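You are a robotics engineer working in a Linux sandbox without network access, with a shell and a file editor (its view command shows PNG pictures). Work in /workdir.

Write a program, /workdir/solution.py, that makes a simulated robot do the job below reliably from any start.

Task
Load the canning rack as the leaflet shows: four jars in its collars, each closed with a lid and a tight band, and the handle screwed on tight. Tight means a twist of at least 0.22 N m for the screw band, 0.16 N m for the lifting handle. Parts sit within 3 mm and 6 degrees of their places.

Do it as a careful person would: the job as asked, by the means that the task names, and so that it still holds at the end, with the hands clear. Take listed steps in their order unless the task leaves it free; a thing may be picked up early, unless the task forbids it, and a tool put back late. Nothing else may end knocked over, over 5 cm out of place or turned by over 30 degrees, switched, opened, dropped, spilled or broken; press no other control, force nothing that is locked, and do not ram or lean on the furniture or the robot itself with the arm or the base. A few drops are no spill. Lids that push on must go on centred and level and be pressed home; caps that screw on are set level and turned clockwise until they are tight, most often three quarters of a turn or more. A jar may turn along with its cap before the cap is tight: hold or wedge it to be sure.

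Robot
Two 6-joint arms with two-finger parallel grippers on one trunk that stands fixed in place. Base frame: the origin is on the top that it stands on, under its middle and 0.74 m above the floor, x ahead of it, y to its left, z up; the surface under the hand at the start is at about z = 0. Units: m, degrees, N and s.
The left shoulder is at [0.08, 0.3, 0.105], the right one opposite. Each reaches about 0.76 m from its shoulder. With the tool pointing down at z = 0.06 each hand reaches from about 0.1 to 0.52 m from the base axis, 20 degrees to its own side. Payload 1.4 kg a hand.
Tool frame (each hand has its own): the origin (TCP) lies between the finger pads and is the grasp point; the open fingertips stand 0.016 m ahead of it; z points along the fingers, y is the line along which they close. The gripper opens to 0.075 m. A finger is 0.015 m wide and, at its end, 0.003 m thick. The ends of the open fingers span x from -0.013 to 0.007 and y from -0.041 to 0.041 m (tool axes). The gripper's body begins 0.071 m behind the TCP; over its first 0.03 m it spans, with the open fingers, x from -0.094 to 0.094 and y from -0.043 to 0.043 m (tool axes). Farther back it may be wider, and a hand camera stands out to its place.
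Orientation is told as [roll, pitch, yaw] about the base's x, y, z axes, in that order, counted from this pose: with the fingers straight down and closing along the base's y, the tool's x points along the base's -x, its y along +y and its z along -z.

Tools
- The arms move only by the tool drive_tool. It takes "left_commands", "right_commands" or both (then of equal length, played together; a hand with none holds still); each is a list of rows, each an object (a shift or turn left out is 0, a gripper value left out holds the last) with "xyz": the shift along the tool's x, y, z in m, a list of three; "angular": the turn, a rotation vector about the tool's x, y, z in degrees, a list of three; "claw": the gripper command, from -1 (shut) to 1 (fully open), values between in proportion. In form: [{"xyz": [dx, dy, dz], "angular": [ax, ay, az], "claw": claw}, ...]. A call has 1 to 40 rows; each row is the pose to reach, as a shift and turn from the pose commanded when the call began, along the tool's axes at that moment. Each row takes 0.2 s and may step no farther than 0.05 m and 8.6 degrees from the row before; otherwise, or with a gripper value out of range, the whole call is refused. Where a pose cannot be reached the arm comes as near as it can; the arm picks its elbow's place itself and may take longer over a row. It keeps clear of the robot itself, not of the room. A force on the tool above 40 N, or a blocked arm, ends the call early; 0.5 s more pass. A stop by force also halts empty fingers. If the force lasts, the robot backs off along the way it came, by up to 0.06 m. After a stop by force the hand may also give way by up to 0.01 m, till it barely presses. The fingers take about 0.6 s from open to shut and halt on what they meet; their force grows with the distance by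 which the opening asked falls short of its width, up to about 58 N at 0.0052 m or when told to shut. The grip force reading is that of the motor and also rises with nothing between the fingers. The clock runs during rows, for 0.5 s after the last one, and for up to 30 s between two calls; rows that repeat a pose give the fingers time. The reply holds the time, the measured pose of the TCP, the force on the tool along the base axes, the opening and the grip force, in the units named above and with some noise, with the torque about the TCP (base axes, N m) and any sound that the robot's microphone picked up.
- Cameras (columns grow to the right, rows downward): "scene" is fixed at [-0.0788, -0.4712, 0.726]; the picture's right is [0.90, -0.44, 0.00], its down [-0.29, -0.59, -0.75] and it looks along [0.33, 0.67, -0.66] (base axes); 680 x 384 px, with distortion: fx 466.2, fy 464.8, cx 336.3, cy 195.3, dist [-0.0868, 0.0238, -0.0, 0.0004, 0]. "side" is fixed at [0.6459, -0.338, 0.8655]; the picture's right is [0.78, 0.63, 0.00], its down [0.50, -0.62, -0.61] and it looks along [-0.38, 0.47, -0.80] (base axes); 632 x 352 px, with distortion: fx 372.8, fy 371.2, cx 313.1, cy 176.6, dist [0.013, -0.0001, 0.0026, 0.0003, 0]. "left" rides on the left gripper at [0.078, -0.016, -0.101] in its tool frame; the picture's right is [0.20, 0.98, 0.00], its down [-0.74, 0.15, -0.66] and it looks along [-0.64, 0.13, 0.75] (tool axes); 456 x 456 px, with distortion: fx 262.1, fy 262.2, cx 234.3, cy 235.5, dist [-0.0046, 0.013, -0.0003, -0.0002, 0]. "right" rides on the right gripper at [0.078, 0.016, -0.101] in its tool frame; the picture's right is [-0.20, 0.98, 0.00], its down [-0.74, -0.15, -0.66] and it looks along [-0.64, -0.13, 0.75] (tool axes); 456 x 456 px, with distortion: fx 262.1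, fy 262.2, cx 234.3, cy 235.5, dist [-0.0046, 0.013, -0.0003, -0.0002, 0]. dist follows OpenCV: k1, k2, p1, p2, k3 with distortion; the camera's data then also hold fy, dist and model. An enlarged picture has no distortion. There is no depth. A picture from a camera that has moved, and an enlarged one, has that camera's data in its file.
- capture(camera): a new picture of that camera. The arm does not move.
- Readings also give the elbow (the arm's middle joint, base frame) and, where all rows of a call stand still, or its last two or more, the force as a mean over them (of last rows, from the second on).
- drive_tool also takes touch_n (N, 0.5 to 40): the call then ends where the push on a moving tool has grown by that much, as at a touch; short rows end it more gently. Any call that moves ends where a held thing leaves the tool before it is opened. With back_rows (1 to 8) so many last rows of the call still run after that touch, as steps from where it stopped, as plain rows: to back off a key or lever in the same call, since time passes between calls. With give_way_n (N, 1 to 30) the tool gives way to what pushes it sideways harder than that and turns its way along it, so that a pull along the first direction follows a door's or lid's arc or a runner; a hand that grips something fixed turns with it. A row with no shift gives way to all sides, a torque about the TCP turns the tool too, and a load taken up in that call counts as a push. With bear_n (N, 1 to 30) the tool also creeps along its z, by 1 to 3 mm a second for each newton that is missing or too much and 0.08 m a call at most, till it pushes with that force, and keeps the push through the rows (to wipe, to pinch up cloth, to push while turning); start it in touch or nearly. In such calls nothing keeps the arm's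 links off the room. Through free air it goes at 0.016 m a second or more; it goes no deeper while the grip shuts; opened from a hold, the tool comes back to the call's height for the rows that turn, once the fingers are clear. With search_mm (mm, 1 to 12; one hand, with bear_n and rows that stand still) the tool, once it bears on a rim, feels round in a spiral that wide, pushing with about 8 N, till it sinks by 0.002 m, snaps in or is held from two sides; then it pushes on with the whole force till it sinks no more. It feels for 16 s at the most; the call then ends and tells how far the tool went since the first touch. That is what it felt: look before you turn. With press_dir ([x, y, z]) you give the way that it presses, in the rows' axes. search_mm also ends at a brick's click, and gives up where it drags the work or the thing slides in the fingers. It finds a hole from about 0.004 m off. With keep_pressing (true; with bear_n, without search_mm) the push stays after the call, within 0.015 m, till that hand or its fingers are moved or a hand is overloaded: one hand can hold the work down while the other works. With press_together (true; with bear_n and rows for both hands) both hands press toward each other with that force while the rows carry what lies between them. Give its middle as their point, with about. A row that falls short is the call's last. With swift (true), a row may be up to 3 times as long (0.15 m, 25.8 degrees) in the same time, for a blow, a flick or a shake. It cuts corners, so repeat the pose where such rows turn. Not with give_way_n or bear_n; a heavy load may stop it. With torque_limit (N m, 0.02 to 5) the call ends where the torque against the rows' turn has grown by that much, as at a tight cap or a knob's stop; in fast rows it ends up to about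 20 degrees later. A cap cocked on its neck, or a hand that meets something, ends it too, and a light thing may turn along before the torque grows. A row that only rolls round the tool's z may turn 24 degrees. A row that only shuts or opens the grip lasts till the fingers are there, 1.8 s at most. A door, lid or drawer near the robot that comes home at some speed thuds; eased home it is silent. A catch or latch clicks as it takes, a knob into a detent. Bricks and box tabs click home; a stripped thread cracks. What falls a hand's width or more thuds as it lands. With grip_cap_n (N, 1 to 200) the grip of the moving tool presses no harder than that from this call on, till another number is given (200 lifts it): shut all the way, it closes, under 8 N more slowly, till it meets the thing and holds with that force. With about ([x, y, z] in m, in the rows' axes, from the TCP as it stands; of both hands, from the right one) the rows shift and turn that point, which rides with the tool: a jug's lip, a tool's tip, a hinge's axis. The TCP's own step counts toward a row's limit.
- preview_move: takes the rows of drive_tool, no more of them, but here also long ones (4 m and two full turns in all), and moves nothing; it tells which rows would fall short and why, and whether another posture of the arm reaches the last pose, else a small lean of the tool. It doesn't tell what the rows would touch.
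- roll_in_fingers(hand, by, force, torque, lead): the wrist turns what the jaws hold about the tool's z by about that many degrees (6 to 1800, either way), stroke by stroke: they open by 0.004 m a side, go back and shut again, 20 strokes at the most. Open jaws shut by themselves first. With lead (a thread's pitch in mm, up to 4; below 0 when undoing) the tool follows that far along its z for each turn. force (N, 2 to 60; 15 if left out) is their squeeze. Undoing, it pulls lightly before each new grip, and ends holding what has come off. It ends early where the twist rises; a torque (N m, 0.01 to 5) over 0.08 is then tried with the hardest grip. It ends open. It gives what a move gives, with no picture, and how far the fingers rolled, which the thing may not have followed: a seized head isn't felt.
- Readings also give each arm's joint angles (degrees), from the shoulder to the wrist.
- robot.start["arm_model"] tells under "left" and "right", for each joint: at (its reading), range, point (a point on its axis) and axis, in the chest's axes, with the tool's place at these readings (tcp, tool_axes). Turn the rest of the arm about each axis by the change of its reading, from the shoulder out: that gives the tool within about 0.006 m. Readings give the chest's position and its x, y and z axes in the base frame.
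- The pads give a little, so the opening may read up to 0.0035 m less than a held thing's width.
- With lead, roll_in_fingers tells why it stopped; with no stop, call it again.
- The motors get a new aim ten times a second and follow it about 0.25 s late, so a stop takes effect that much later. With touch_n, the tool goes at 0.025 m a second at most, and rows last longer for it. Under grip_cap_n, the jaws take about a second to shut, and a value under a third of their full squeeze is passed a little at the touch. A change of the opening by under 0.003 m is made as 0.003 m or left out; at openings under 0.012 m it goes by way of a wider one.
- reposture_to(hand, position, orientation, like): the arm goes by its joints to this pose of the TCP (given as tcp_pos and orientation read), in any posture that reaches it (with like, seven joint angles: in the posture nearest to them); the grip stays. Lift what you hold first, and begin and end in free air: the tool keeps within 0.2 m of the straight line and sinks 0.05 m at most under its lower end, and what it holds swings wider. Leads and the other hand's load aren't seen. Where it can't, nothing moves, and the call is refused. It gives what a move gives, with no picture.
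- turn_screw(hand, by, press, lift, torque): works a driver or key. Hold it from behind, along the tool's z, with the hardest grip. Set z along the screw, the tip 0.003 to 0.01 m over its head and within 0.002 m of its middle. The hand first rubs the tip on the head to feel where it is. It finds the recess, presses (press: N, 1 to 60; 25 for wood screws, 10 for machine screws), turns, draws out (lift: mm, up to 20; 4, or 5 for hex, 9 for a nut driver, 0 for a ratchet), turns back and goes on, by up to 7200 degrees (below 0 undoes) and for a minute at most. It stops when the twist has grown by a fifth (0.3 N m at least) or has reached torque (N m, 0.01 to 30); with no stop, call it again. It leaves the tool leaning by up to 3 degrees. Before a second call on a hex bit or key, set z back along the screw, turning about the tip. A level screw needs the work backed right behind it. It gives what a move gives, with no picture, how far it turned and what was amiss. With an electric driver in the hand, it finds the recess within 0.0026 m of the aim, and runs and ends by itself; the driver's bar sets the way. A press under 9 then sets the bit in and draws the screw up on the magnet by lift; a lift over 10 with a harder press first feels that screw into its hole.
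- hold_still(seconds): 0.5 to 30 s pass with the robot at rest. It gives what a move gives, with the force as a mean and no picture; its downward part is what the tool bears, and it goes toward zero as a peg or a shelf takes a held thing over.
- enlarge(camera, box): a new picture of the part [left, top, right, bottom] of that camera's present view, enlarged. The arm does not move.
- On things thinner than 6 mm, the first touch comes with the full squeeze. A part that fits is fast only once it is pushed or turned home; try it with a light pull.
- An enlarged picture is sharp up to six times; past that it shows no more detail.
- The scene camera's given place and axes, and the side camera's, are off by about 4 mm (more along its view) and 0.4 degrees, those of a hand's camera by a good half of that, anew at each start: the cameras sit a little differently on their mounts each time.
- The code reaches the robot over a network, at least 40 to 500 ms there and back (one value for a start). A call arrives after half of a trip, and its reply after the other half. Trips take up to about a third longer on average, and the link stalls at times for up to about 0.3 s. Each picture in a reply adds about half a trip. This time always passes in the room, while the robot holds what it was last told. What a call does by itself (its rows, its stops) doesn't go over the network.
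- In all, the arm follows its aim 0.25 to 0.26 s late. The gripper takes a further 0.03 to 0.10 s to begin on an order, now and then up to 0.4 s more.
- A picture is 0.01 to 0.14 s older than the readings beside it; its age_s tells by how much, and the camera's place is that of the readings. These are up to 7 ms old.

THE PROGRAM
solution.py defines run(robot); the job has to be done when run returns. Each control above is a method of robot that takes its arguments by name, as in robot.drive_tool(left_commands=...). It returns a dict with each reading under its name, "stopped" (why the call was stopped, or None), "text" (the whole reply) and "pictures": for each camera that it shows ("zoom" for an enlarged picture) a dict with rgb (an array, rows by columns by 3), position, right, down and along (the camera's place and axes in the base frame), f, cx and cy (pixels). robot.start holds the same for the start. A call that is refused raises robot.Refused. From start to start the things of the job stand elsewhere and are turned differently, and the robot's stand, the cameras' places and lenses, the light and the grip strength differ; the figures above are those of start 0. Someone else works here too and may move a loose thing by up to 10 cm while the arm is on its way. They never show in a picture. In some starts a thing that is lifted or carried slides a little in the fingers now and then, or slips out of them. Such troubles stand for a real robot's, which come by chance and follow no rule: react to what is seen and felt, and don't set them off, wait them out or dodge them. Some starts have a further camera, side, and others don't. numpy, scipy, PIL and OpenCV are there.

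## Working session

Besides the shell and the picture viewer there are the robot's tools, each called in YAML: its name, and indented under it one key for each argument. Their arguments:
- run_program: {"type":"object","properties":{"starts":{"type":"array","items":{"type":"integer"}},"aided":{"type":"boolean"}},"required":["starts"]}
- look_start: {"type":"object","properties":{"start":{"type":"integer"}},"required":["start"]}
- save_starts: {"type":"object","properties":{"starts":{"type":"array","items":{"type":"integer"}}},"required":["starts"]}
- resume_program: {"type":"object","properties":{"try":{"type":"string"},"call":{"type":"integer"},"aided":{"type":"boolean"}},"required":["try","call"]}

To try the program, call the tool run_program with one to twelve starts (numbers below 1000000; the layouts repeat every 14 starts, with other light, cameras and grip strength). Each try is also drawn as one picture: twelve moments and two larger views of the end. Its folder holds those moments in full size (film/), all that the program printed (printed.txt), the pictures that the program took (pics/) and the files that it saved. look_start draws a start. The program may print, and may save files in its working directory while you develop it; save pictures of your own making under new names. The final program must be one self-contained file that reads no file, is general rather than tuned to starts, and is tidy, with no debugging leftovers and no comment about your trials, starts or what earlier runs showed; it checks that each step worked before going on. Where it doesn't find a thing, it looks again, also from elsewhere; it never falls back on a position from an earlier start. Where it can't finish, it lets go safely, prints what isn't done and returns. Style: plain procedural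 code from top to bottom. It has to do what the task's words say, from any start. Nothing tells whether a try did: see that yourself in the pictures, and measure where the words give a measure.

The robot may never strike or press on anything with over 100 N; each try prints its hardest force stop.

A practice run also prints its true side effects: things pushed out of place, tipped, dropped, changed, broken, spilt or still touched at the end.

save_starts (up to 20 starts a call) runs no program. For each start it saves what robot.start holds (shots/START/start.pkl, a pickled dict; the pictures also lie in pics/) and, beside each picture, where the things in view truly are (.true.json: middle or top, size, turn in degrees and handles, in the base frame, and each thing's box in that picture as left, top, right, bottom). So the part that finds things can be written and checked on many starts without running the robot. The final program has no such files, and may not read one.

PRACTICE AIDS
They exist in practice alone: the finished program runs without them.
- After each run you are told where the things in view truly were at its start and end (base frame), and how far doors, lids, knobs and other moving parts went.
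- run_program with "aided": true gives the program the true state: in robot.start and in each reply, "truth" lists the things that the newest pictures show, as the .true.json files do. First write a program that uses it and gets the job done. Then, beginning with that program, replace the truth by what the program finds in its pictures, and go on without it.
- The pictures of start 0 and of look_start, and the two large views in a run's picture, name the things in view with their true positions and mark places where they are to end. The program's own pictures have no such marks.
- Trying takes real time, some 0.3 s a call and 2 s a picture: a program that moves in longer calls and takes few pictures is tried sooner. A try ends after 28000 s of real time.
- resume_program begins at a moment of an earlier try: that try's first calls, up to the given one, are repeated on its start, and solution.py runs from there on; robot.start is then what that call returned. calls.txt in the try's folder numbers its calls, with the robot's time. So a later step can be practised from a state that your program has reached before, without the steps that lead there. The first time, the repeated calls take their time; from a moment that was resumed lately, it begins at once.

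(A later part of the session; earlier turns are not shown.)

run_program:
  starts: [3,5]
  aided: true

```text
start 3: the program ran to its end; ended at 1393 s after 894 calls; force stops 0; side effects: none; picture: runs/030_start3/film.png
truly, at the start (base frame, m): canning rack middle [0.252, 0.244, 0.012], turned -99.0 degrees; currant jelly jar middle [0.379, 0.49, 0.032], turned 96.0 degrees; sealing lid middle [0.298, 0.616, 0.026], turned -100.0 degrees; currant jelly jar middle [0.433, 0.371, 0.032], turned 42.0 degrees; sealing lid middle [0.284, 0.534, 0.026], turned -100.0 degrees; currant jelly jar middle [0.251, 0.07, 0.032], turned -21.0 degrees; sealing lid middle [0.289, -0.037, 0.026], turned -102.0 degrees; currant jelly jar middle [0.416, -0.001, 0.032], turned 117.0 degrees; sealing lid middle [0.272, -0.119, 0.026], turned -102.0 degrees; lifting handle middle [0.471, 0.271, 0.012], turned 113.0 degrees; screw band middle [0.47, 0.543, 0.007], turned -98.0 degrees; screw band middle [0.266, 0.442, 0.007], turned -2.0 degrees; screw band middle [0.145, 0.022, 0.007], turned -173.0 degrees; screw band middle [0.35, -0.217, 0.007], turned -132.0 degrees; lid stand middle [0.291, 0.575, 0.012], turned -100.0 degrees; enamel canning pot middle [0.585, -0.25, 0.083], turned -90.0 degrees
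truly, at the end (base frame, m): canning rack middle [0.252, 0.239, 0.012], turned -100.0 degrees; currant jelly jar middle [0.289, 0.184, 0.036], turned 127.0 degrees; sealing lid middle [0.198, 0.203, 0.067], turned -31.0 degrees; currant jelly jar middle [0.198, 0.202, 0.036], turned 58.0 degrees; sealing lid middle [0.215, 0.291, 0.067], turned 65.0 degrees; currant jelly jar middle [0.305, 0.277, 0.036], turned -170.0 degrees; sealing lid middle [0.289, 0.184, 0.067], turned -1.0 degrees; currant jelly jar middle [0.214, 0.291, 0.036], turned 58.0 degrees; sealing lid middle [0.305, 0.277, 0.067], turned 41.0 degrees; lifting handle middle [0.471, 0.271, 0.012], turned 113.0 degrees; screw band middle [0.305, 0.277, 0.064], turned -154.0 degrees; screw band middle [0.214, 0.291, 0.064], turned 30.0 degrees; screw band middle [0.289, 0.184, 0.064], turned -53.0 degrees; screw band middle [0.198, 0.202, 0.064], turned 24.0 degrees; handle stand middle [0.44, 0.085, 0.011], turned -90.0 degrees; lid stand middle [0.28, -0.078, 0.012], turned -102.0 degrees

start 5: the program ran to its end; ended at 982 s after 560 calls; force stops 0; side effects: none; picture: runs/030_start5/film.png
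truly, at the start (base frame, m): canning rack middle [0.175, -0.079, 0.012], turned 25.0 degrees; currant jelly jar middle [0.062, 0.083, 0.032], turned -6.0 degrees; sealing lid middle [0.165, 0.169, 0.026], turned -105.0 degrees; currant jelly jar middle [0.357, 0.127, 0.032], turned 105.0 degrees; sealing lid middle [0.143, 0.088, 0.026], turned -105.0 degrees; currant jelly jar middle [0.238, -0.282, 0.032], turned 121.0 degrees; sealing lid middle [0.275, -0.368, 0.026], turned -90.0 degrees; currant jelly jar middle [0.341, -0.156, 0.032], turned 92.0 degrees; sealing lid middle [0.275, -0.452, 0.026], turned -90.0 degrees; lifting handle middle [0.388, -0.289, 0.017], turned 32.0 degrees; screw band middle [0.467, 0.02, 0.007], turned -21.0 degrees; screw band middle [0.431, 0.214, 0.007], turned -93.0 degrees; screw band middle [0.362, -0.478, 0.007], turned 34.0 degrees; screw band middle [0.139, -0.419, 0.007], turned -26.0 degrees; handle stand middle [0.378, -0.251, 0.011], turned -104.0 degrees; lid stand middle [0.275, -0.41, 0.012], turned -90.0 degrees
truly, at the end (base frame, m): canning rack middle [0.175, -0.079, 0.012], turned 25.0 degrees; currant jelly jar middle [0.154, -0.139, 0.036], turned 28.0 degrees; sealing lid middle [0.152, -0.09, 0.023], turned 120.0 degrees; currant jelly jar middle [0.198, -0.017, 0.036], turned 57.0 degrees; sealing lid middle [0.151, -0.091, 0.019], turned 109.0 degrees; currant jelly jar middle [0.113, -0.056, 0.036], turned 178.0 degrees; sealing lid middle [0.154, -0.139, 0.068], turned -27.0 degrees; currant jelly jar middle [0.236, -0.102, 0.036], turned 114.0 degrees; sealing lid middle [0.112, -0.056, 0.068], turned -10.0 degrees; lifting handle middle [0.388, -0.289, 0.017], turned 32.0 degrees; screw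 band middle [0.467, 0.02, 0.007], turned -21.0 degrees; screw band middle [0.431, 0.214, 0.007], turned -93.0 degrees; screw band middle [0.362, -0.478, 0.007], turned 34.0 degrees; screw band middle [0.139, -0.419, 0.007], turned -26.0 degrees; lid stand middle [0.275, -0.41, 0.012], turned -90.0 degrees; handle stand middle [0.378, -0.251, 0.011], turned -104.0 degrees
EXC RuntimeError('no lid can be gripped without knocking something')
```

```bash
cd /workdir; cut -c1-220 runs/030_start5/log.txt
```

```text
[  57   71.1]     fit ['right'] [175.1 -78.2   0. ] 0.45
[  73  100.6]     fit ['left'] [172.7 -79.    0. ] 0.63
[  73  100.6]     fit ['right', 'left'] [174.3 -78.6   0. ] 0.55
[  73  100.6]   calibrated True [174.3 -78.6   0. ] 24.41956528798177
[  73  100.6]   frame [-0.7  0.4  0. ] 0.0
[  82  132.2]   part band [430. 216.   0.] 0.82
[  82  132.2]   part band [466.   20.4   0. ] 0.61
[  82  132.2]   part band [ 135.5 -421.5    0. ] 0.86
[  82  132.2]   part band [ 359.8 -479.4    0. ] 0.88
[  82  132.2]   part handle [ 356.7 -244.2    9.2] 0.73
[  82  132.2]   part handle [ 246.6 -448.3    9.2] 0.33
[  82  132.2]   part handle [ 547.1 -720.1    9.2] 0.29
[  82  132.2]   part jar [355.7 127.8   0. ] 0.67
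[  82  132.2]   part jar [ 340.1 -155.9    0. ] 0.75
[  82  132.2]   part jar [ 236.6 -283.7    0. ] 0.68
[  82  132.2]   part lid [164. 168.  24.] 0.78
[  82  132.2]   part lid [141.3  87.   24. ] 0.7
[  82  132.2]   part lid [426.5  47.4  24. ] 0.24
[  82  132.2]   part lid [ 551.2 -260.9   24. ] 0.37
[  82  132.2]   part lid [ 551.3 -205.6   24. ] 0.35
[  82  132.2]   part lid [ 678.8 -293.    24. ] 0.23
[  82  132.2]   part lid [ 726.7 -306.8    0. ] 0.19
[  82  132.2]   part lid [154.4 126.5   0. ] 0.24
[  82  132.2]   part lid [425.3  -8.1  24. ] 0.31
[  82  132.2]   part lid [ 273.1 -369.7   24. ] 0.74
[  82  132.2]   part lid [ 272.6 -454.4   24. ] 0.6
[  82  132.2] CKPT 82 ['collar', 'collar', 'collar', 'collar']
[  82  132.2] errand jar [ 340.1 -155.9    0. ] r [ 340.1 -155.9   45. ] q [27. 22. 97. 62. -1. -1.] lean 0 slot 3 cpu 4.5
[  87  145.5]   fit jar@[ 339.1 -156.4    0. ] sc 0.29 err [-1.3 -0.9  0. ] tilt 0 yaw 92.0 moved [0.  0.3 0. ]
[  92  154.3] pick_up True r [ 339.9 -156.5  132.2] q [27. 20. 79. 81. -1. -1.] lean 0 F [-1.8, -0.3, -4.4] M [-0.02, -0.04, 0.04] w 0.0554 g 22.2
[  94  156.5]   track_rack [174.3 -79.9   0. ] [ 0.  -1.3]
[  95  156.5]   fit collar@[ 235. -102.    0.] sc 0.39 moved [0.1 0.8 0. ]
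[  96  158.6]   held [-0.6 -0.1 45.7]
[  97  158.6]     fit jar@[ 233.1 -101.8   90. ] sc 0.29 err [-0.3 -0.3 -1. ] tilt 0 yaw 114.0 moved [-0.1  0.4 -0.2]
[  97  158.6]   held [-0.9  0.3 45.9]
[  98  160.1]   lower to r [ 234.8 -102.7   49.9] q [ 48.  10. 110.  60.  -1.  -1.] lean 0
[ 103  165.7]     settle left 1.3
[ 104  167.9]        STOP drive_tool {'touch_n': 6} stopped in row 3 (right hand): the force on the tool changed by as much as was asked; the commanded pose now lies on the row's line, as far along as the tool got
[ 104  167.9]   left -1.3 r [ 235.1 -103.    48.6] q [ 48.  10. 110.  60.  -1.  -1.] lean 0 F [1.5, 2.1, 2.9] M [0.0, 0.09, -0.04] w 0.0554 g 22.9
[ 107  171.8]     fit jar@[ 234.3 -101.9    4. ] sc 0.67 err [-1.  -0.3  0. ] tilt 0 yaw 114.0 moved [0.3 0.1 0. ]
[ 107  171.8]   sits True
[ 107  171.8] put_in_slot True
[ 107  171.8] CKPT 107 ['collar', 'collar', 'collar', 'jar']
[ 107  171.8] errand jar [ 236.6 -283.7    0. ] r [ 236.6 -283.7   45. ] q [  5.  -7. 130.  58.  -1.  -1.] lean 0 slot 1 cpu 3.7
[ 112  181.6]   fit jar@[ 236.5 -282.5    0. ] sc 0.35 err [-0.8 -0.9  0. ] tilt 0 yaw 121.0 moved [0.3 0.1 0. ]
[ 120  193.4] pick_up True r [ 237.6 -282.6  135. ] q [  5. -10. 111.  79.  -0.  -0.] lean 0 F [-2.4, -0.4, -2.7] M [-0.01, -0.01, 0.01] w 0.0554 g 20.3
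[ 122  196.0]   track_rack [173.6 -79.9   0. ] [-0.8 -1.3]
[ 123  196.0]   fit collar@[113.  -56.2   0. ] sc 0.38 moved [0.  0.8 0. ]
[ 124  198.0]   held [-0.6  0.  45.5]
[ 125  198.0]     fit jar@[114.1 -54.8  88.5] sc 0.30 err [-0.2 -0.2 -0.5] tilt 0 yaw 177.0 moved [-0.3  0.2 -0.5]
[ 125  198.0]   held [-0.6  0.4 46. ]
[ 126  199.4]   lower to r [113.1 -56.8  50. ] q [ 75.   7. 114.  60.  -1.  13.] lean 0
[ 132  207.3]        STOP drive_tool {'touch_n': 6} stopped in row 3 (right hand): the force on the tool changed by as much as was asked; the commanded pose now lies on the row's line, as far along as the tool got
[ 132  207.3]   left -0.8 r [113.1 -56.5  49.2] q [ 75.   7. 114.  59.  -1.  13.] lean 0 F [-1.0, -1.6, 1.3] M [0.05, 0.04, 0.0] w 0.0554 g 20.3
[ 135  210.5]     fit jar@[113.5 -56.3   4. ] sc 0.60 err [-0.8  0.3  0. ] tilt 0 yaw 177.0 moved [-0.4 -0.1  0. ]
[ 135  210.5]   sits True
[ 135  210.5] put_in_slot True
[ 135  210.5] CKPT 135 ['collar', 'jar', 'collar', 'jar']
[ 135  210.5] errand jar [355.7 127.8   0. ] l [355.7 127.8  45. ] q [-30.  27.  88.  64.   0.   0.] lean 0 slot 0 cpu 2.5
[ 141  225.9]   fit jar@[355.1 138.4   0. ] sc 0.01 err [  2.8 -85.1   0. ] tilt 0 yaw 110.0 moved [0.4 2.5 0. ]
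[ 143  227.7] pick_up False l [355.6 136.5 135.1] q [-29.  26.  71.  84.   0.   2.] lean 0 F [3.4, -2.0, 1.6] M [0.01, -0.01, -0.04] w 0.0749 g 0.1
[ 143  227.7] CKPT 143 ['collar', 'jar', 'collar', 'jar']
[ 143  227.7] errand jar [351.8 223.2   0. ] l [351.8 223.2  45. ] q [-15.  19. 101.  61.   0.   0.] lean 0 slot 0 cpu 2.3
[ 148  236.1]   fit jar@[350.8 222.6   0. ] sc 0.36 err [-1.5 -0.8  0. ] tilt 0 yaw 110.0 moved [-0.3 -0.3  0. ]
[ 152  243.6] pick_up True l [352.2 222.  133.4] q [-15.  17.  83.  80.   0.   0.] lean 0 F [-0.7, -0.2, -3.1] M [0.0, -0.03, 0.02] w 0.0548 g 20.8
[ 154  247.2]   track_rack [173.8 -77.4   0. ] [-0.6  1.1]
[ 155  247.2]   fit collar@[195.9 -17.1   0. ] sc 0.40 moved [-0.3 -0.4  0. ]
[ 156  249.1]   held [-0.2  0.5 45.6]
[ 157  249.1]     fit jar@[197.3 -20.   86.9] sc 0.33 err [-0.1 -0.3 -1.1] tilt 0 yaw 58.0 moved [-0.4 -0.6 -1. ]
[ 157  249.1]   held [-0.5 -0.2 46.6]
[ 158  250.6]   lower to l [196.  -16.5  50.6] q [-66.  27.  87.  66.   1.   1.] lean 0
[ 162  256.5]        STOP drive_tool {'touch_n': 6} stopped in row 3 (left hand): the force on the tool changed by as much as was asked; the commanded pose now lies on the row's line, as far along as the tool got
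[ 162  256.5]   left -1.1 l [195.7 -17.5  49.5] q [-67.  27.  87.  65.   1.   1.] lean 0 F [0.2, 0.0, 1.4] M [0.01, 0.0, 0.0] w 0.0548 g 20.8
[ 165  259.5]     fit jar@[194.9 -17.    4. ] sc 0.55 err [-1.4  0.6  0. ] tilt 0 yaw 58.0 moved [0.  0.1 0. ]
[ 165  259.5]   sits True
[ 165  259.5] put_in_slot True
[ 165  259.5] CKPT 165 ['jar', 'jar', 'collar', 'jar']
[ 165  259.5]   SEARCH jar
[ 183  288.1] errand jar [61.6 83.4  0. ] r [61.6 83.4 45. ] q [83. 25. 90. 64. -1. 89.] lean 0 slot 2 cpu 9.9
[ 189  302.6]   fit jar@[60.7 83.9  0. ] sc 0.48 err [-0.7  0.5  0. ] tilt 0 yaw -6.0 moved [-0.8  0.2  0. ]
[ 197  314.5] pick_up True r [ 61.2  84.7 134.5] q [83. 25. 70. 84. -1. 88.] lean 0 F [0.4, -4.2, -3.7] M [0.05, 0.04, 0.05] w 0.0554 g 21.1
[ 199  317.3]   track_rack [174.1 -78.8   0. ] [-0.2 -0.2]
[ 200  317.3]   fit collar@[ 151.8 -138.3    0. ] sc 0.39 moved [0.4 1.1 0. ]
[ 201  319.5]   held [ 0.2  0.6 45.4]
[ 202  319.5]     fit jar@[ 152.5 -138.6   88.3] sc 0.36 err [ 0.2 -0.1 -0.7] tilt 0 yaw 29.0 moved [ 0.6 -0.  -0.4]
[ 202  319.5]   held [-0.3  0.4 45.8]
[ 203  321.0]   lower to r [ 151.7 -138.6   49.8] q [ 54.  -8. 128.  59.  -1.  25.] lean 0
[ 209  328.8]        STOP drive_tool {'touch_n': 6} stopped in row 3 (right hand): the force on the tool changed by as much as was asked; the commanded pose now lies on the row's line, as far along as the tool got
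[ 209  328.8]   left -1.1 r [ 151.5 -138.7   48.6] q [ 54.  -8. 129.  59.  -1.  25.] lean 0 F [0.4, -0.2, 0.5] M [0.05, -0.06, 0.0] w 0.0554 g 21.1
[ 212  331.9]     fit jar@[ 152.  -138.8    4. ] sc 0.58 err [-0.3 -0.3  0. ] tilt 0 yaw 28.0 moved [0.2 0.4 0. ]
[ 212  331.9]   sits True
[ 212  331.9] put_in_slot True
[ 212  331.9] CKPT 212 ['jar', 'jar', 'jar', 'jar']
[ 212  331.9] errand lid [ 274.3 -453.4   24. ] r [ 274.3 -453.4   33. ] q [-35.  12. 112.  56.  -0.  -0.] lean 0 slot 1 cpu 5.7
[ 217  344.9]   fit lid@[ 272.5 -453.    25.8] sc 0.68 err [-1.9 -1.4  1.8] tilt 0 yaw -90.0 moved [-0.2 -0.2  1.8]
[ 223  354.0] pick_up True r [ 272.6 -452.3  116. ] q [-35.   8.  98.  75.   0.   0.] lean 0 F [-0.5, -0.2, -0.8] M [0.03, 0.01, 0.0] w 0.0455 g 15.3
[ 225  358.3]   track_rack [174.7 -79.5   0. ] [ 0.4 -0.9]
[ 226  358.3]   fit jar@[114.  -56.9   4. ] sc 0.57 err [-0.4 -0.3  0. ] tilt 0 yaw 177.0 moved [-0.1  0.   0. ]
[ 227  360.3]   held [-0.6 -0.5  9.4]
[ 228  360.3]     fit lid@[111.6 -57.8 110.4] sc 0.45 err [-0.8 -1.2  3.4] tilt 1 yaw 22.0 moved [-1.5 -2.   1.4]
[ 228  360.3]   held [1.7 0.6 8. ]
[ 229  361.8]   lower to r [114.9 -55.4  74. ] q [ 77.   6. 109.  65.  -1.  -1.] lean 0
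[ 231  364.3]        STOP drive_tool {'touch_n': 6} stopped in row 2 (right hand): the force on the tool changed by as much as was asked; the commanded pose now lies on the row's line, as far along as the tool got
[ 231  364.3]   left 8.5 r [113.5 -55.7  82.5] q [ 77.   5. 108.  67.  -1.  -1.] lean 0 F [0.3, -1.3, 0.2] M [0.0, 0.03, 0.0] w 0.0455 g 13.7
[ 234  367.7]   track_rack [173.2 -79.7   0. ] [-1.1 -1.1]
[ 235  367.7]   fit jar@[112.7 -56.6   4. ] sc 0.49 err [ 0.4 -0.1  0. ] tilt 0 yaw 178.0 moved [0.1 0.1 0. ]
[ 236  369.9]   held [1.7 0.6 8. ]
[ 237  369.9]     fit lid@[113.4 -58.3 109.8] sc 0.41 err [-1.9 -0.8  2.8] tilt 1 yaw -10.0 moved [-0.  -0.1  0. ]
[ 237  369.9]   held [1.7 0.6 8. ]
[ 238  371.4]   lower to r [114.3 -55.8  74. ] q [ 72.   4. 111.  65.  -1.  26.] lean 0
[ 239  373.4]        STOP drive_tool {} stopped in row 4 (right hand): the held thing left the tool; the commanded pose is now the measured one
[ 243  377.4]     settle left 1.5
[ 244  378.4]        STOP drive_tool {'touch_n': 6} stopped in row 2 (right hand): the force on the tool changed by as much as was asked; the commanded pose now lies on the row's line, as far along as the tool got
[ 244  378.4]   left 10.0 r [113.1 -57.2  83.9] q [ 72.   4. 109.  67.  -1.  26.] lean 0 F [-0.4, -2.9, -1.0] M [-0.04, -0.02, -0.01] w 0.0 g 15.6
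[ 247  381.9]   track_rack [174.  -81.4   0. ] [-0.4 -2.8]
[ 248  381.9]   fit jar@[115.4 -60.3   4. ] sc 0.27 err [ 3.  -3.7  0. ] tilt 0 yaw 178.0 moved [2.8 0.3 0. ]
[ 248  381.9]   let_slip r [174.7 -56.8 118.5] q [ 66.   9.  96.  75.  -1. -12.] lean 0 F [-1.3, -1.4, -1.4] M [0.03, 0.0, -0.04] w 0.0 g 15.4
[ 251  385.5] put_in_slot False
[ 251  385.5] CKPT 251 ['jar', 'jar', 'jar', 'jar']
[ 251  385.5] errand lid [141.3  87.   24. ] l [141.3  87.   33. ] q [-69.   4. 121.  55.   1.   1.] lean 0 slot 1 cpu 7.7
[ 257  409.7]   fit lid@[142.5  88.4  25.4] sc 0.74 err [ 0.1 -0.1  1.4] tilt 0 yaw -105.0 moved [0.2 0.7 1.4]
[ 262  417.5] pick_up True l [142.6  89.1 117. ] q [-68.  -0. 106.  74.   1.   1.] lean 0 F [-0.3, -1.4, -0.4] M [-0.04, -0.01, 0.05] w 0.0455 g 14.4
[ 264  421.5]   track_rack [171.3 -80.6   0. ] [-3.  -2.1]
[ 265  421.5]   fit jar@[108.3 -60.6   4. ] sc 0.19 err [-4.  -4.1  0. ] tilt 0 yaw 178.0 moved [-2.6 -3.4  0. ]
[ 265  421.5]   find_rack_again
[ 269  430.5]     track_rack [174.2 -79.8   0. ] [-0.1 -1.2]
[ 269  430.5]   rack [174.2 -79.8   0. ]
[ 271  438.2]   track_rack [172.7 -79.8   0. ] [-1.6 -1.2]
[ 272  438.2]   fit jar@[109.8 -59.6   4. ] sc 0.18 err [-2.5 -3.1  0. ] tilt 0 yaw 178.0 moved [-2.3 -2.8  0. ]
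[ 272  438.2]   find_rack_again
[ 276  447.2]     track_rack [173.3 -79.4   0. ] [-1.1 -0.9]
[ 276  447.2]   rack [173.3 -79.4   0. ]
[ 278  454.2]   track_rack [173.3 -79.8   0. ] [-1.1 -1.2]
[ 279  454.2]   fit jar@[110.3 -59.8   4. ] sc 0.20 err [-2.  -3.2  0. ] tilt 0 yaw 178.0 moved [-2.4 -3.1  0. ]
[ 279  454.2]   find_rack_again
[ 283  462.3]     track_rack [174.7 -79.5   0. ] [ 0.4 -0.9]
[ 283  462.3]   rack [174.7 -79.5   0. ]
[ 285  469.2]   track_rack [171.1 -81.    0. ] [-3.2 -2.4]
[ 286  469.2]   fit jar@[109.6 -60.1   4. ] sc 0.21 err [-2.7 -3.6  0. ] tilt 0 yaw 178.0 moved [-0.6 -1.   0. ]
[ 286  469.2]   find_rack_again
[ 290  477.9]     track_rack [173.7 -79.8   0. ] [-0.6 -1.2]
[ 290  477.9]   rack [173.7 -79.8   0. ]
[ 290  477.9]   set_aside
[ 292  485.1]     lower to l [304.9  19.8   8.5] q [-49.  36.  83.  61.   1.   0.] lean 0
[ 298  493.0]          STOP drive_tool {'touch_n': 6} stopped in row 3 (left hand): the force on the tool changed by as much as was asked; the commanded pose now lies on the row's line, as far along as the tool got
[ 298  493.0]     left 7.4 l [304.1  20.2  15.9] q [-49.  35.  83.  62.   1.   0.] lean 0 F [-2.0, 2.1, 1.0] M [0.02, 0.03, -0.03] w 0.0455 g 14.6
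[ 301  496.3] put_in_slot False
[ 301  496.3] CKPT 301 ['jar', 'jar', 'jar', 'jar']
[ 301  496.3] errand lid [303.6  20.6   0. ] l [303.6  20.6  16.8] q [-49.  35.  83.  62.   1.   0.] lean 0 slot 1 cpu 7.1
[ 306  510.5]   fit lid@[303.7  21.    0.4] sc 0.71 err [-0.6 -0.4  0.4] tilt 0 yaw -85.0 moved [-0.2  0.3  0.4]
[ 313  520.4] pick_up True l [304.8  22.5 117. ] q [-48.  33.  63.  83.   1.   1.] lean 0 F [-2.6, 2.7, -2.6] M [-0.05, 0.01, -0.01] w 0.0455 g 14.3
[ 315  523.4]   track_rack [170.7 -79.9   0. ] [-3.6 -1.4]
[ 316  523.4]   fit jar@[111.6 -60.4   4. ] sc 0.21 err [-0.7 -3.9  0. ] tilt 0 yaw 178.0 moved [ 2.2 -1.4  0. ]
[ 316  523.4]   find_rack_again
[ 320  531.9]     track_rack [174.7 -79.4   0. ] [ 0.4 -0.9]
[ 320  531.9]   rack [174.7 -79.4   0. ]
[ 322  538.6]   track_rack [173.  -79.3   0. ] [-1.3 -0.7]
[ 323  538.6]   fit jar@[112.6 -55.    4. ] sc 0.24 err [0.3 1.6 0. ] tilt 0 yaw 178.0 moved [-0.1  0.6  0. ]
[ 323  538.6]   find_rack_again
[ 324  541.2]        STOP drive_tool {} stopped in row 5 (left hand): the held thing left the tool; the commanded pose is now the measured one
[ 325  541.2]     track_rack [172.  -79.6   0. ] [-2.4 -1.1]
[ 325  541.2]   rack [172.  -79.6   0. ]
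[ 327  545.5]   track_rack [172.7 -78.5   0. ] [-1.6  0.1]
[ 328  545.5]   fit jar@[110.7 -54.6   4. ] sc 0.26 err [-1.6  1.9  0. ] tilt 0 yaw 178.0 moved [-1.5  0.8  0. ]
[ 328  545.5]   let_slip l [ 134.6 -101.5  124. ] q [-73.  32.  63.  85.   1. -87.] lean 0 F [-0.8, 5.6, -1.0] M [-0.04, -0.02, -0.02] w 0.0 g 30.7
[ 331  551.2] put_in_slot False
[ 331  551.2] CKPT 331 ['jar', 'jar', 'jar', 'jar']
[ 331  551.2] errand lid [164.7 169.   24. ] l [164.7 169.   33. ] q [-45. -10. 135.  55.   1. -25.] lean 0 slot 1 cpu 4.2
[ 336  563.1]   fit lid@[163.2 168.8  25.2] sc 0.75 err [-1.1 -0.6  1.2] tilt 0 yaw -105.0 moved [-1.  -0.   1.2]
[ 342  572.0] pick_up True l [164.8 169.9 117.1] q [-44. -14. 118.  76.   1. -24.] lean 0 F [-0.5, 0.8, -1.2] M [-0.03, -0.02, 0.0] w 0.0459 g 14.4
[ 344  575.3]   track_rack [172.3 -80.    0. ] [-2.  -1.4]
[ 345  575.3]   fit jar@[109.1 -59.4   4. ] sc 0.19 err [-3.3 -2.9  0. ] tilt 0 yaw 178.0 moved [-2.8 -2.5  0. ]
[ 345  575.3]   find_rack_again
[ 349  583.1]     track_rack [174.1 -79.5   0. ] [-0.2 -0.9]
[ 349  583.1]   rack [174.1 -79.5   0. ]
[ 351  589.0]   track_rack [173.4 -79.5   0. ] [-0.9 -0.9]
[ 352  589.0]   fit jar@[112.5 -55.    4. ] sc 0.24 err [0.1 1.5 0. ] tilt 0 yaw 178.0 moved [-0.5  1.2  0. ]
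[ 352  589.0]   find_rack_again
[ 356  597.4]     track_rack [174.1 -79.7   0. ] [-0.2 -1.1]
[ 356  597.4]   rack [174.1 -79.7   0. ]
[ 358  603.7]   track_rack [172.4 -79.7   0. ] [-1.9 -1.1]
[ 359  603.7]   fit jar@[109.3 -59.6   4. ] sc 0.18 err [-3. -3.  0.] tilt 0 yaw 178.0 moved [-2.6 -2.9  0. ]
[ 359  603.7]   find_rack_again
[ 363  610.9]     track_rack [174.  -79.5   0. ] [-0.3 -0.9]
[ 363  610.9]   rack [174.  -79.5   0. ]
[ 365  616.5]   track_rack [170.5 -81.    0. ] [-3.9 -2.4]
[ 366  616.5]   fit jar@[110.4 -58.9   4. ] sc 0.23 err [-1.9 -2.3  0. ] tilt 0 yaw 178.0 moved [0.9 0.2 0. ]
[ 366  616.5]   find_rack_again
[ 370  624.5]     track_rack [174.1 -79.2   0. ] [-0.2 -0.6]
[ 370  624.5]   rack [174.1 -79.2   0. ]
[ 370  624.5]   set_aside
[ 372  630.9]     lower to l [305.5  24.9   8.7] q [-48.  35.  85.  60.   0.   0.] lean 0
[ 375  635.5]          STOP drive_tool {'touch_n': 6} stopped in row 3 (left hand): the force on the tool changed by as much as was asked; the commanded pose now lies on the row's line, as far along as the tool got
[ 375  635.5]     left 6.8 l [305.9  24.8  15.5] q [-48.  35.  83.  62.   0.   0.] lean 0 F [-2.1, 2.2, -0.3] M [0.02, 0.0, 0.05] w 0.0459 g 15.0
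[ 378  638.5] put_in_slot False
[ 378  638.5] CKPT 378 ['jar', 'jar', 'jar', 'jar']
[ 378  638.5] errand lid [305.6  24.1   0. ] l [305.6  24.1  16.8] q [-48.  35.  83.  62.   1.   0.] lean 0 slot 1 cpu 5.5
[ 383  651.3]   fit lid@[305.5  24.6   0.7] sc 0.74 err [-0.8  0.2  0.7] tilt 0 yaw -134.0 moved [-0.2 -0.   0.7]
[ 391  662.2] pick_up True l [305.5  24.7 117. ] q [-48.  33.  63.  84.   1.   1.] lean 0 F [-1.8, 2.7, -1.2] M [-0.03, -0.02, 0.01] w 0.0459 g 15.6
[ 393  665.1]   track_rack [172.6 -79.8   0. ] [-1.7 -1.2]
[ 394  665.1]   fit jar@[109.  -59.7   4. ] sc 0.19 err [-3.3 -3.1  0. ] tilt 0 yaw 178.0 moved [-3.2 -3.4  0. ]
[ 394  665.1]   find_rack_again
[ 398  673.0]     track_rack [173.8 -79.6   0. ] [-0.5 -1. ]
[ 398  673.0]   rack [173.8 -79.6   0. ]
[ 400  679.4]   track_rack [171.8 -81.4   0. ] [-2.6 -2.9]
[ 401  679.4]   fit jar@[109.2 -59.5   4. ] sc 0.20 err [-3.2 -3.   0. ] tilt 0 yaw 178.0 moved [-1.5  0.4  0. ]
[ 401  679.4]   find_rack_again
[ 405  687.2]     track_rack [175.2 -79.3   0. ] [ 0.9 -0.7]
[ 405  687.2]   rack [175.2 -79.3   0. ]
[ 407  693.5]   track_rack [173.9 -77.4   0. ] [-0.4  1.2]
[ 408  693.5]   fit jar@[109.7 -59.    4. ] sc 0.21 err [-2.6 -2.5  0. ] tilt 0 yaw 178.0 moved [-3.1 -3.3  0. ]
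[ 408  693.5]   find_rack_again
[ 412  701.7]     track_rack [174.5 -79.8   0. ] [ 0.1 -1.2]
[ 412  701.7]   rack [174.5 -79.8   0. ]
[ 414  707.6]   track_rack [170.  -80.9   0. ] [-4.4 -2.3]
[ 415  707.6]   fit jar@[108.9 -59.2   4. ] sc 0.23 err [-3.4 -2.6  0. ] tilt 0 yaw 178.0 moved [-0.3 -0.8  0. ]
[ 415  707.6]   find_rack_again
[ 419  715.6]     track_rack [173.6 -79.8   0. ] [-0.7 -1.2]
[ 419  715.6]   rack [173.6 -79.8   0. ]
[ 419  715.6]   set_aside
[ 421  721.1]     lower to l [305.7  19.9  16.1] q [-49.  35.  82.  62.   1.   1.] lean 0
[ 427  728.7]     left -1.0 l [305.9  20.1  15. ] q [-49.  36.  82.  62.   1.   1.] lean 0 F [0.9, -2.1, 4.5] M [-0.04, -0.01, 0.02] w 0.0455 g 14.0
[ 430  731.9] put_in_slot False
[ 430  731.9] CKPT 430 ['jar', 'jar', 'jar', 'jar']
[ 430  731.9] errand lid [304.9  20.4   0. ] l [304.9  20.4  16.8] q [-49.  35.  82.  62.   1.   0.] lean 0 slot 1 cpu 4.9
[ 435  744.0]   fit lid@[304.5  20.1   0.5] sc 0.72 err [-0.8 -0.3  0.5] tilt 0 yaw -131.0 moved [0.2 0.7 0.5]
[ 442  753.9] pick_up True l [306.   19.5 117. ] q [-49.  34.  62.  84.   0.   1.] lean 0 F [-1.6, 2.7, -0.8] M [-0.05, 0.0, 0.0] w 0.0455 g 13.2
[ 444  756.7]   track_rack [173.  -79.4   0. ] [-1.3 -0.9]
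[ 445  756.7]   fit jar@[110.3 -59.8   4. ] sc 0.18 err [-2.1 -3.2  0. ] tilt 0 yaw 178.0 moved [-2.4 -3.8  0. ]
[ 445  756.7]   find_rack_again
[ 446  759.5]        STOP drive_tool {} stopped in row 5 (left hand): the held thing left the tool; the commanded pose is now the measured one
[ 447  759.5]     track_rack [172.3 -79.8   0. ] [-2.  -1.2]
[ 447  759.5]   rack [172.3 -79.8   0. ]
[ 449  763.9]   track_rack [173.1 -78.7   0. ] [-1.2 -0.1]
[ 450  763.9]   fit jar@[111.1 -54.9   4. ] sc 0.25 err [-1.3  0.7  0. ] tilt 0 yaw 178.0 moved [-1.4  1.   0. ]
[ 450  763.9]   let_slip l [ 135.5 -100.8  122.2] q [-73.  31.  64.  84.   1. -86.] lean 0 F [-0.9, 4.2, -0.8] M [-0.05, -0.03, -0.02] w 0.0 g 28.3
[ 453  769.6] put_in_slot False
[ 453  769.6] CKPT 453 ['jar', 'jar', 'jar', 'jar']
[ 453  769.6] errand lid [426.7  48.3  24. ] r [425.6  48.8  32.9] q [  51.   52.   51.   74.    9. -105.] lean 10 slot 2 cpu 4.6
[ 456  789.0] pick_up False r [389.4  24.1 117.7] q [  53.   40.   53.   84.    9. -103.] lean 10 F [-2.6, -3.1, -1.2] M [0.02, 0.01, 0.01] w 0.066 g 0.0
[ 456  789.0] CKPT 456 ['jar', 'jar', 'jar', 'jar']
[ 456  789.0] errand lid [ 273.1 -369.7   24. ] r [ 273.1 -369.7   33. ] q [-15.   4. 122.  55.  -0. -14.] lean 0 slot 0 cpu 3.6
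[ 461  803.2]   fit lid@[ 273.  -368.7   25.3] sc 0.69 err [-1.3 -1.1  1.3] tilt 0 yaw -90.0 moved [-0.4  0.4  1.3]
[ 467  812.0] pick_up True r [ 272.7 -368.8  117.6] q [-15.  -0. 106.  74.  -0. -14.] lean 0 F [-2.1, 0.4, -2.6] M [-0.01, -0.05, 0.03] w 0.0459 g 15.7
[ 469  815.8]   track_rack [175.3 -80.4   0. ] [ 1.  -1.8]
[ 470  815.8]   fit jar@[196.  -18.8   4. ] sc 0.58 err [-0.3 -1.3  0. ] tilt 0 yaw 58.0 moved [-0.1  0.2  0. ]
[ 471  818.0]   held [0.6 0.1 9.6]
[ 472  818.0]     fit lid@[196.5 -18.  107.9] sc 0.44 err [-0.8 -0.5  1.9] tilt 1 yaw -24.0 moved [-0.5 -0.5  1.7]
[ 472  818.0]   held [1.2 0.4 7.9]
[ 473  819.4]   lower to r [196.8 -17.9  73.9] q [64. 19. 92. 68. -1. -1.] lean 0
[ 479  826.0]        STOP drive_tool {'touch_n': 6} stopped in row 2 (right hand): the force on the tool changed by as much as was asked; the commanded pose now lies on the row's line, as far along as the tool got
[ 479  826.0]   left 8.1 r [196.1 -18.8  82. ] q [64. 19. 91. 70. -1. -1.] lean 0 F [-1.2, -1.7, 0.4] M [0.08, 0.05, 0.0] w 0.0459 g 15.0
[ 482  829.4]   track_rack [173.6 -79.3   0. ] [-0.7 -0.7]
[ 483  829.4]   fit jar@[195.7 -18.6   4. ] sc 0.52 err [-0.7 -1.   0. ] tilt 0 yaw 58.0 moved [-0.3 -0.1  0. ]
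[ 484  831.6]   held [1.2 0.4 7.9]
[ 485  831.6]     fit lid@[195.9 -18.1 110.6] sc 0.43 err [-1.5 -0.5  0.6] tilt 1 yaw -56.0 moved [ 0.2 -0.1 -0.2]
[ 485  831.6]   held [1.1 0.2 8.1]
[ 486  833.0]   lower to r [196.7 -18.2  74.1] q [60. 18. 94. 68. -1. 27.] lean 0
[ 489  836.5]        STOP drive_tool {'touch_n': 6} stopped in row 2 (right hand): the force on the tool changed by as much as was asked; the commanded pose now lies on the row's line, as far along as the tool got
[ 489  836.5]   left 8.4 r [196.2 -18.3  82.5] q [60. 18. 93. 69. -1. 27.] lean 0 F [-1.7, -1.8, -0.5] M [0.03, 0.04, 0.03] w 0.0459 g 15.2
[ 492  840.7]   track_rack [171.6 -77.9   0. ] [-2.7  0.6]
[ 493  840.7]   fit jar@[194.6 -17.    4. ] sc 0.48 err [-1.7  0.6  0. ] tilt 0 yaw 59.0 moved [0.  0.4 0. ]
[ 494  842.9]   held [1.1 0.2 8.1]
[ 495  842.9]     fit lid@[195.2 -18.1 111.5] sc 0.44 err [-0.1 -0.6  1.5] tilt 1 yaw 8.0 moved [-0.   0.2 -0.2]
[ 495  842.9]   held [0.9 0.2 8.3]
[ 496  844.4]   lower to r [194.7 -16.1  74.3] q [ 68.  18.  94.  68.  -1. -29.] lean 0
[ 498  846.9]        STOP drive_tool {'touch_n': 6} stopped in row 2 (right hand): the force on the tool changed by as much as was asked; the commanded pose now lies on the row's line, as far along as the tool got
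[ 498  846.9]   left 7.8 r [196.1 -17.6  82.1] q [ 68.  18.  93.  69.  -1. -29.] lean 0 F [-1.2, -1.9, 0.3] M [-0.02, -0.04, -0.02] w 0.0459 g 15.4
[ 501  852.0]   track_rack [174.4 -79.1   0. ] [ 0.1 -0.5]
[ 502  852.0]   fit jar@[197.4 -18.6   4. ] sc 0.55 err [ 0. -1.  0.] tilt 0 yaw 58.0 moved [ 0.2 -0.1  0. ]
[ 503  854.4]   held [0.9 0.2 8.3]
[ 504  854.4]     fit lid@[194.1 -17.3 111.5] sc 0.39 err [-2.3  0.3  1.5] tilt 1 yaw -88.0 moved [-1.1  0.2  1.1]
[ 504  854.4]   held [1.9 0.4 7.2]
[ 505  855.9]   lower to r [199.3 -18.9  73.2] q [56. 15. 98. 66. -1. 56.] lean 0
[ 511  862.3]        STOP drive_tool {'touch_n': 6} stopped in row 2 (right hand): the force on the tool changed by as much as was asked; the commanded pose now lies on the row's line, as far along as the tool got
[ 511  862.3]   left 9.1 r [198.6 -19.1  82.3] q [56. 14. 97. 68. -1. 55.] lean 0 F [-1.0, -1.7, -0.3] M [0.05, 0.06, -0.02] w 0.0459 g 15.8
[ 512  863.7]   set_aside
[ 514  871.9]     lower to r [  60.2 -602.     7.2] q [-87.  21. 107.  52.   1. -14.] lean 0
[ 518  877.6]          STOP drive_tool {'touch_n': 6} stopped in row 3 (right hand): the force on the tool changed by as much as was asked; the commanded pose now lies on the row's line, as far along as the tool got
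[ 518  877.6]     left 10.8 r [  59.1 -601.3   18. ] q [-87.  20. 105.  55.   1. -14.] lean 1 F [-0.4, 3.5, -0.1] M [-0.01, 0.04, 0.02] w 0.0459 g 15.2
[ 521  880.8] put_in_slot False
[ 521  880.8] CKPT 521 ['jar', 'jar', 'jar', 'jar']
[ 521  880.8] errand lid [  59.3 -602.7    0. ] r [  59.3 -602.7   16.8] q [-88.  20. 105.  55.   0. -14.] lean 0 slot 2 cpu 4.8
[ 526  892.0]   fit lid@[  59.6 -601.5    3.5] sc 0.70 err [-2.7 -0.9  3.5] tilt 0 yaw -162.0 moved [-0.1  1.3  3.5]
[ 531  899.9] pick_up True r [  57.9 -602.4  115.6] q [-87.  16.  87.  76.   1. -13.] lean 1 F [0.2, -1.0, -1.2] M [0.0, 0.02, 0.02] w 0.0459 g 15.0
[ 533  906.1]   track_rack [174.4 -78.1   0. ] [0.1 0.4]
[ 534  906.1]   fit jar@[ 151.7 -138.4    4. ] sc 0.51 err [-0.7  0.2  0. ] tilt 0 yaw 28.0 moved [0.2 0.3 0. ]
[ 535  908.2]   held [ 0.6  0.7 14. ]
[ 536  908.2]     fit lid@[ 151.3 -139.8  108. ] sc 0.45 err [-1.1 -0.2  2. ] tilt 1 yaw -27.0 moved [-0.1 -1.   1.3]
[ 536  908.2]   held [ 1.5  0.4 12.6]
[ 537  909.6]   lower to r [ 152.7 -137.3   78.6] q [ 59.  -8. 122.  66.  -1.  -1.] lean 0
[ 541  914.3]        STOP drive_tool {'touch_n': 6} stopped in row 3 (right hand): the force on the tool changed by as much as was asked; the commanded pose now lies on the row's line, as far along as the tool got
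[ 541  914.3]   left 3.6 r [ 153.3 -137.9   82.2] q [ 59.  -8. 121.  67.  -1.  -1.] lean 0 F [-0.9, -1.5, -0.7] M [0.01, 0.01, 0.0] w 0.0459 g 14.5
[ 544  917.1]     fit lid@[ 152.9 -138.1   66.2] sc 0.72 err [-0.4  0.5  0.2] tilt 0 yaw -27.0 moved [0.2 0.3 0.2]
[ 544  917.1]   sits True
[ 544  917.1] put_in_slot True
[ 544  917.1] CKPT 544 ['jar', 'jar', 'lid', 'jar']
[ 544  917.1] errand lid [ 551.2 -260.9   24. ] r [ 550.8 -262.    32.9] q [ -4.  49.  58.  71. -10. 104.] lean 10 slot 0 cpu 2.8
[ 546  926.5] pick_up False r [ 517.6 -270.3  117.6] q [ -5.  40.  54.  84. -10. 102.] lean 10 F [-5.8, 1.2, -1.4] M [-0.04, -0.03, 0.02] w 0.066 g 0.1
[ 546  926.5] CKPT 546 ['jar', 'jar', 'lid', 'jar']
[ 546  926.5] errand lid [ 551.3 -205.6   24. ] r [ 548.9 -206.    32.6] q [11. 45. 62. 53. -1. -0.] lean 20 slot 3 cpu 2.3
[ 548  935.5] pick_up False r [ 533.6 -208.9  118.7] q [11. 43. 47. 71. -1. -0.] lean 20 F [-6.0, -0.7, -2.7] M [0.0, -0.01, -0.02] w 0.066 g 0.0
[ 548  935.5] CKPT 548 ['jar', 'jar', 'lid', 'jar']
[ 548  935.5] errand lid [ 544.9 -259.4   24. ] r [ 544.9 -259.4   33. ] q [  10.   50.   54.   77.   -1. -107.] lean 0 slot 3 cpu 2.9
[ 550  944.8] pick_up False r [ 483.9 -263.1  119.4] q [  11.   33.   63.   84.   -1. -107.] lean 0 F [-5.1, -0.7, -2.3] M [-0.03, -0.01, -0.02] w 0.066 g 0.1
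[ 550  944.8] CKPT 550 ['jar', 'jar', 'lid', 'jar']
[ 550  944.8] errand lid [ 547.9 -194.9   24. ] r [ 547.7 -196.1   32.9] q [  4.  51.  55.  72. -10. 104.] lean 10 slot 3 cpu 2.9
[ 552  956.9] pick_up False r [ 513.7 -211.7  117.8] q [  2.  41.  51.  85. -10. 101.] lean 10 F [-5.0, -1.1, -1.8] M [-0.01, -0.04, 0.01] w 0.066 g 0.0
[ 552  956.9] CKPT 552 ['jar', 'jar', 'lid', 'jar']
[ 552  956.9] errand lid [ 545.5 -246.3    0. ] r [ 545.2 -247.5   16.8] q [ -2.  48.  63.  66. -10. 103.] lean 10 slot 3 cpu 2.6
[ 554  961.6] pick_up False r [ 517.2 -258.5  116.6] q [ -4.  40.  54.  84. -10. 102.] lean 10 F [-4.0, 0.7, -1.8] M [0.04, -0.06, 0.04] w 0.066 g 0.0
[ 554  961.6] CKPT 554 ['jar', 'jar', 'lid', 'jar']
[ 554  961.6] errand lid [ 576.9 -282.     0. ] r [ 576.5 -283.2   16.8] q [ -6.  57.  46.  74. -10. 104.] lean 10 slot 3 cpu 2.7
[ 556  966.4] pick_up False r [ 524.5 -291.5  119.1] q [ -8.  42.  51.  85. -10. 102.] lean 10 F [2.1, 0.4, 1.6] M [0.03, 0.05, -0.05] w 0.066 g 0.2
[ 556  966.4] CKPT 556 ['jar', 'jar', 'lid', 'jar']
[ 556  966.4] errand lid [ 130.5 -369.4   24. ] r [ 130.4 -370.6   32.9] q [-64. -18. 143.  64.  -5.  28.] lean 10 slot 3 cpu 2.9
[ 558  973.3] pick_up False r [ 128.5 -378.   116.7] q [-65. -21. 126.  85.  -4.  27.] lean 10 F [0.2, -0.9, 1.0] M [0.06, -0.03, -0.03] w 0.066 g 0.1
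[ 558  973.3] CKPT 558 ['jar', 'jar', 'lid', 'jar']
[ 558  973.3] errand lid [ 293.2 -417.3    0. ] r [ 293.2 -417.3   16.8] q [-19.   9. 121.  51.  -0. -56.] lean 0 slot 3 cpu 2.7
[ 560  981.4] pick_up False r [ 294.1 -416.7  117.1] q [-18.   4. 103.  74.  -0. -56.] lean 0 F [-2.2, 0.5, -1.2] M [0.01, 0.02, -0.03] w 0.066 g 0.0
[ 560  981.4] CKPT 560 ['jar', 'jar', 'lid', 'jar']
[ 560  981.4] Traceback (most recent call last):
  File "solution.py", line 1693, in run
    try: main(Spy(robot))
         ~~~~^^^^^^^^^^^^
  File "solution.py", line 1699, in main
    _run(robot)
    ~~~~^^^^^^^
  File "solution.py", line 1589, in run
    fill_slots(world, "lid", "jar")
    ~~~~~~~~~~^^^^^^^^^^^^^^^^^^^^^
  File "solution.py", line 1449, in fill_slots
    part, arm, pose, slot = next_errand(world, kind, slots)
                            ~~~~~~~~~~~^^^^^^^^^^^^^^^^^^^^
  File "solution.py", line 1653, in g
    try: r=f(*a,**k)
           ~^^^^^^^^
  File "solution.py", line 1236, in next_errand
    raise RuntimeError(f"no {kind} can be gripped without knocking something")
RuntimeError: no lid can be gripped without knocking something

[ 560  981.4] END
```

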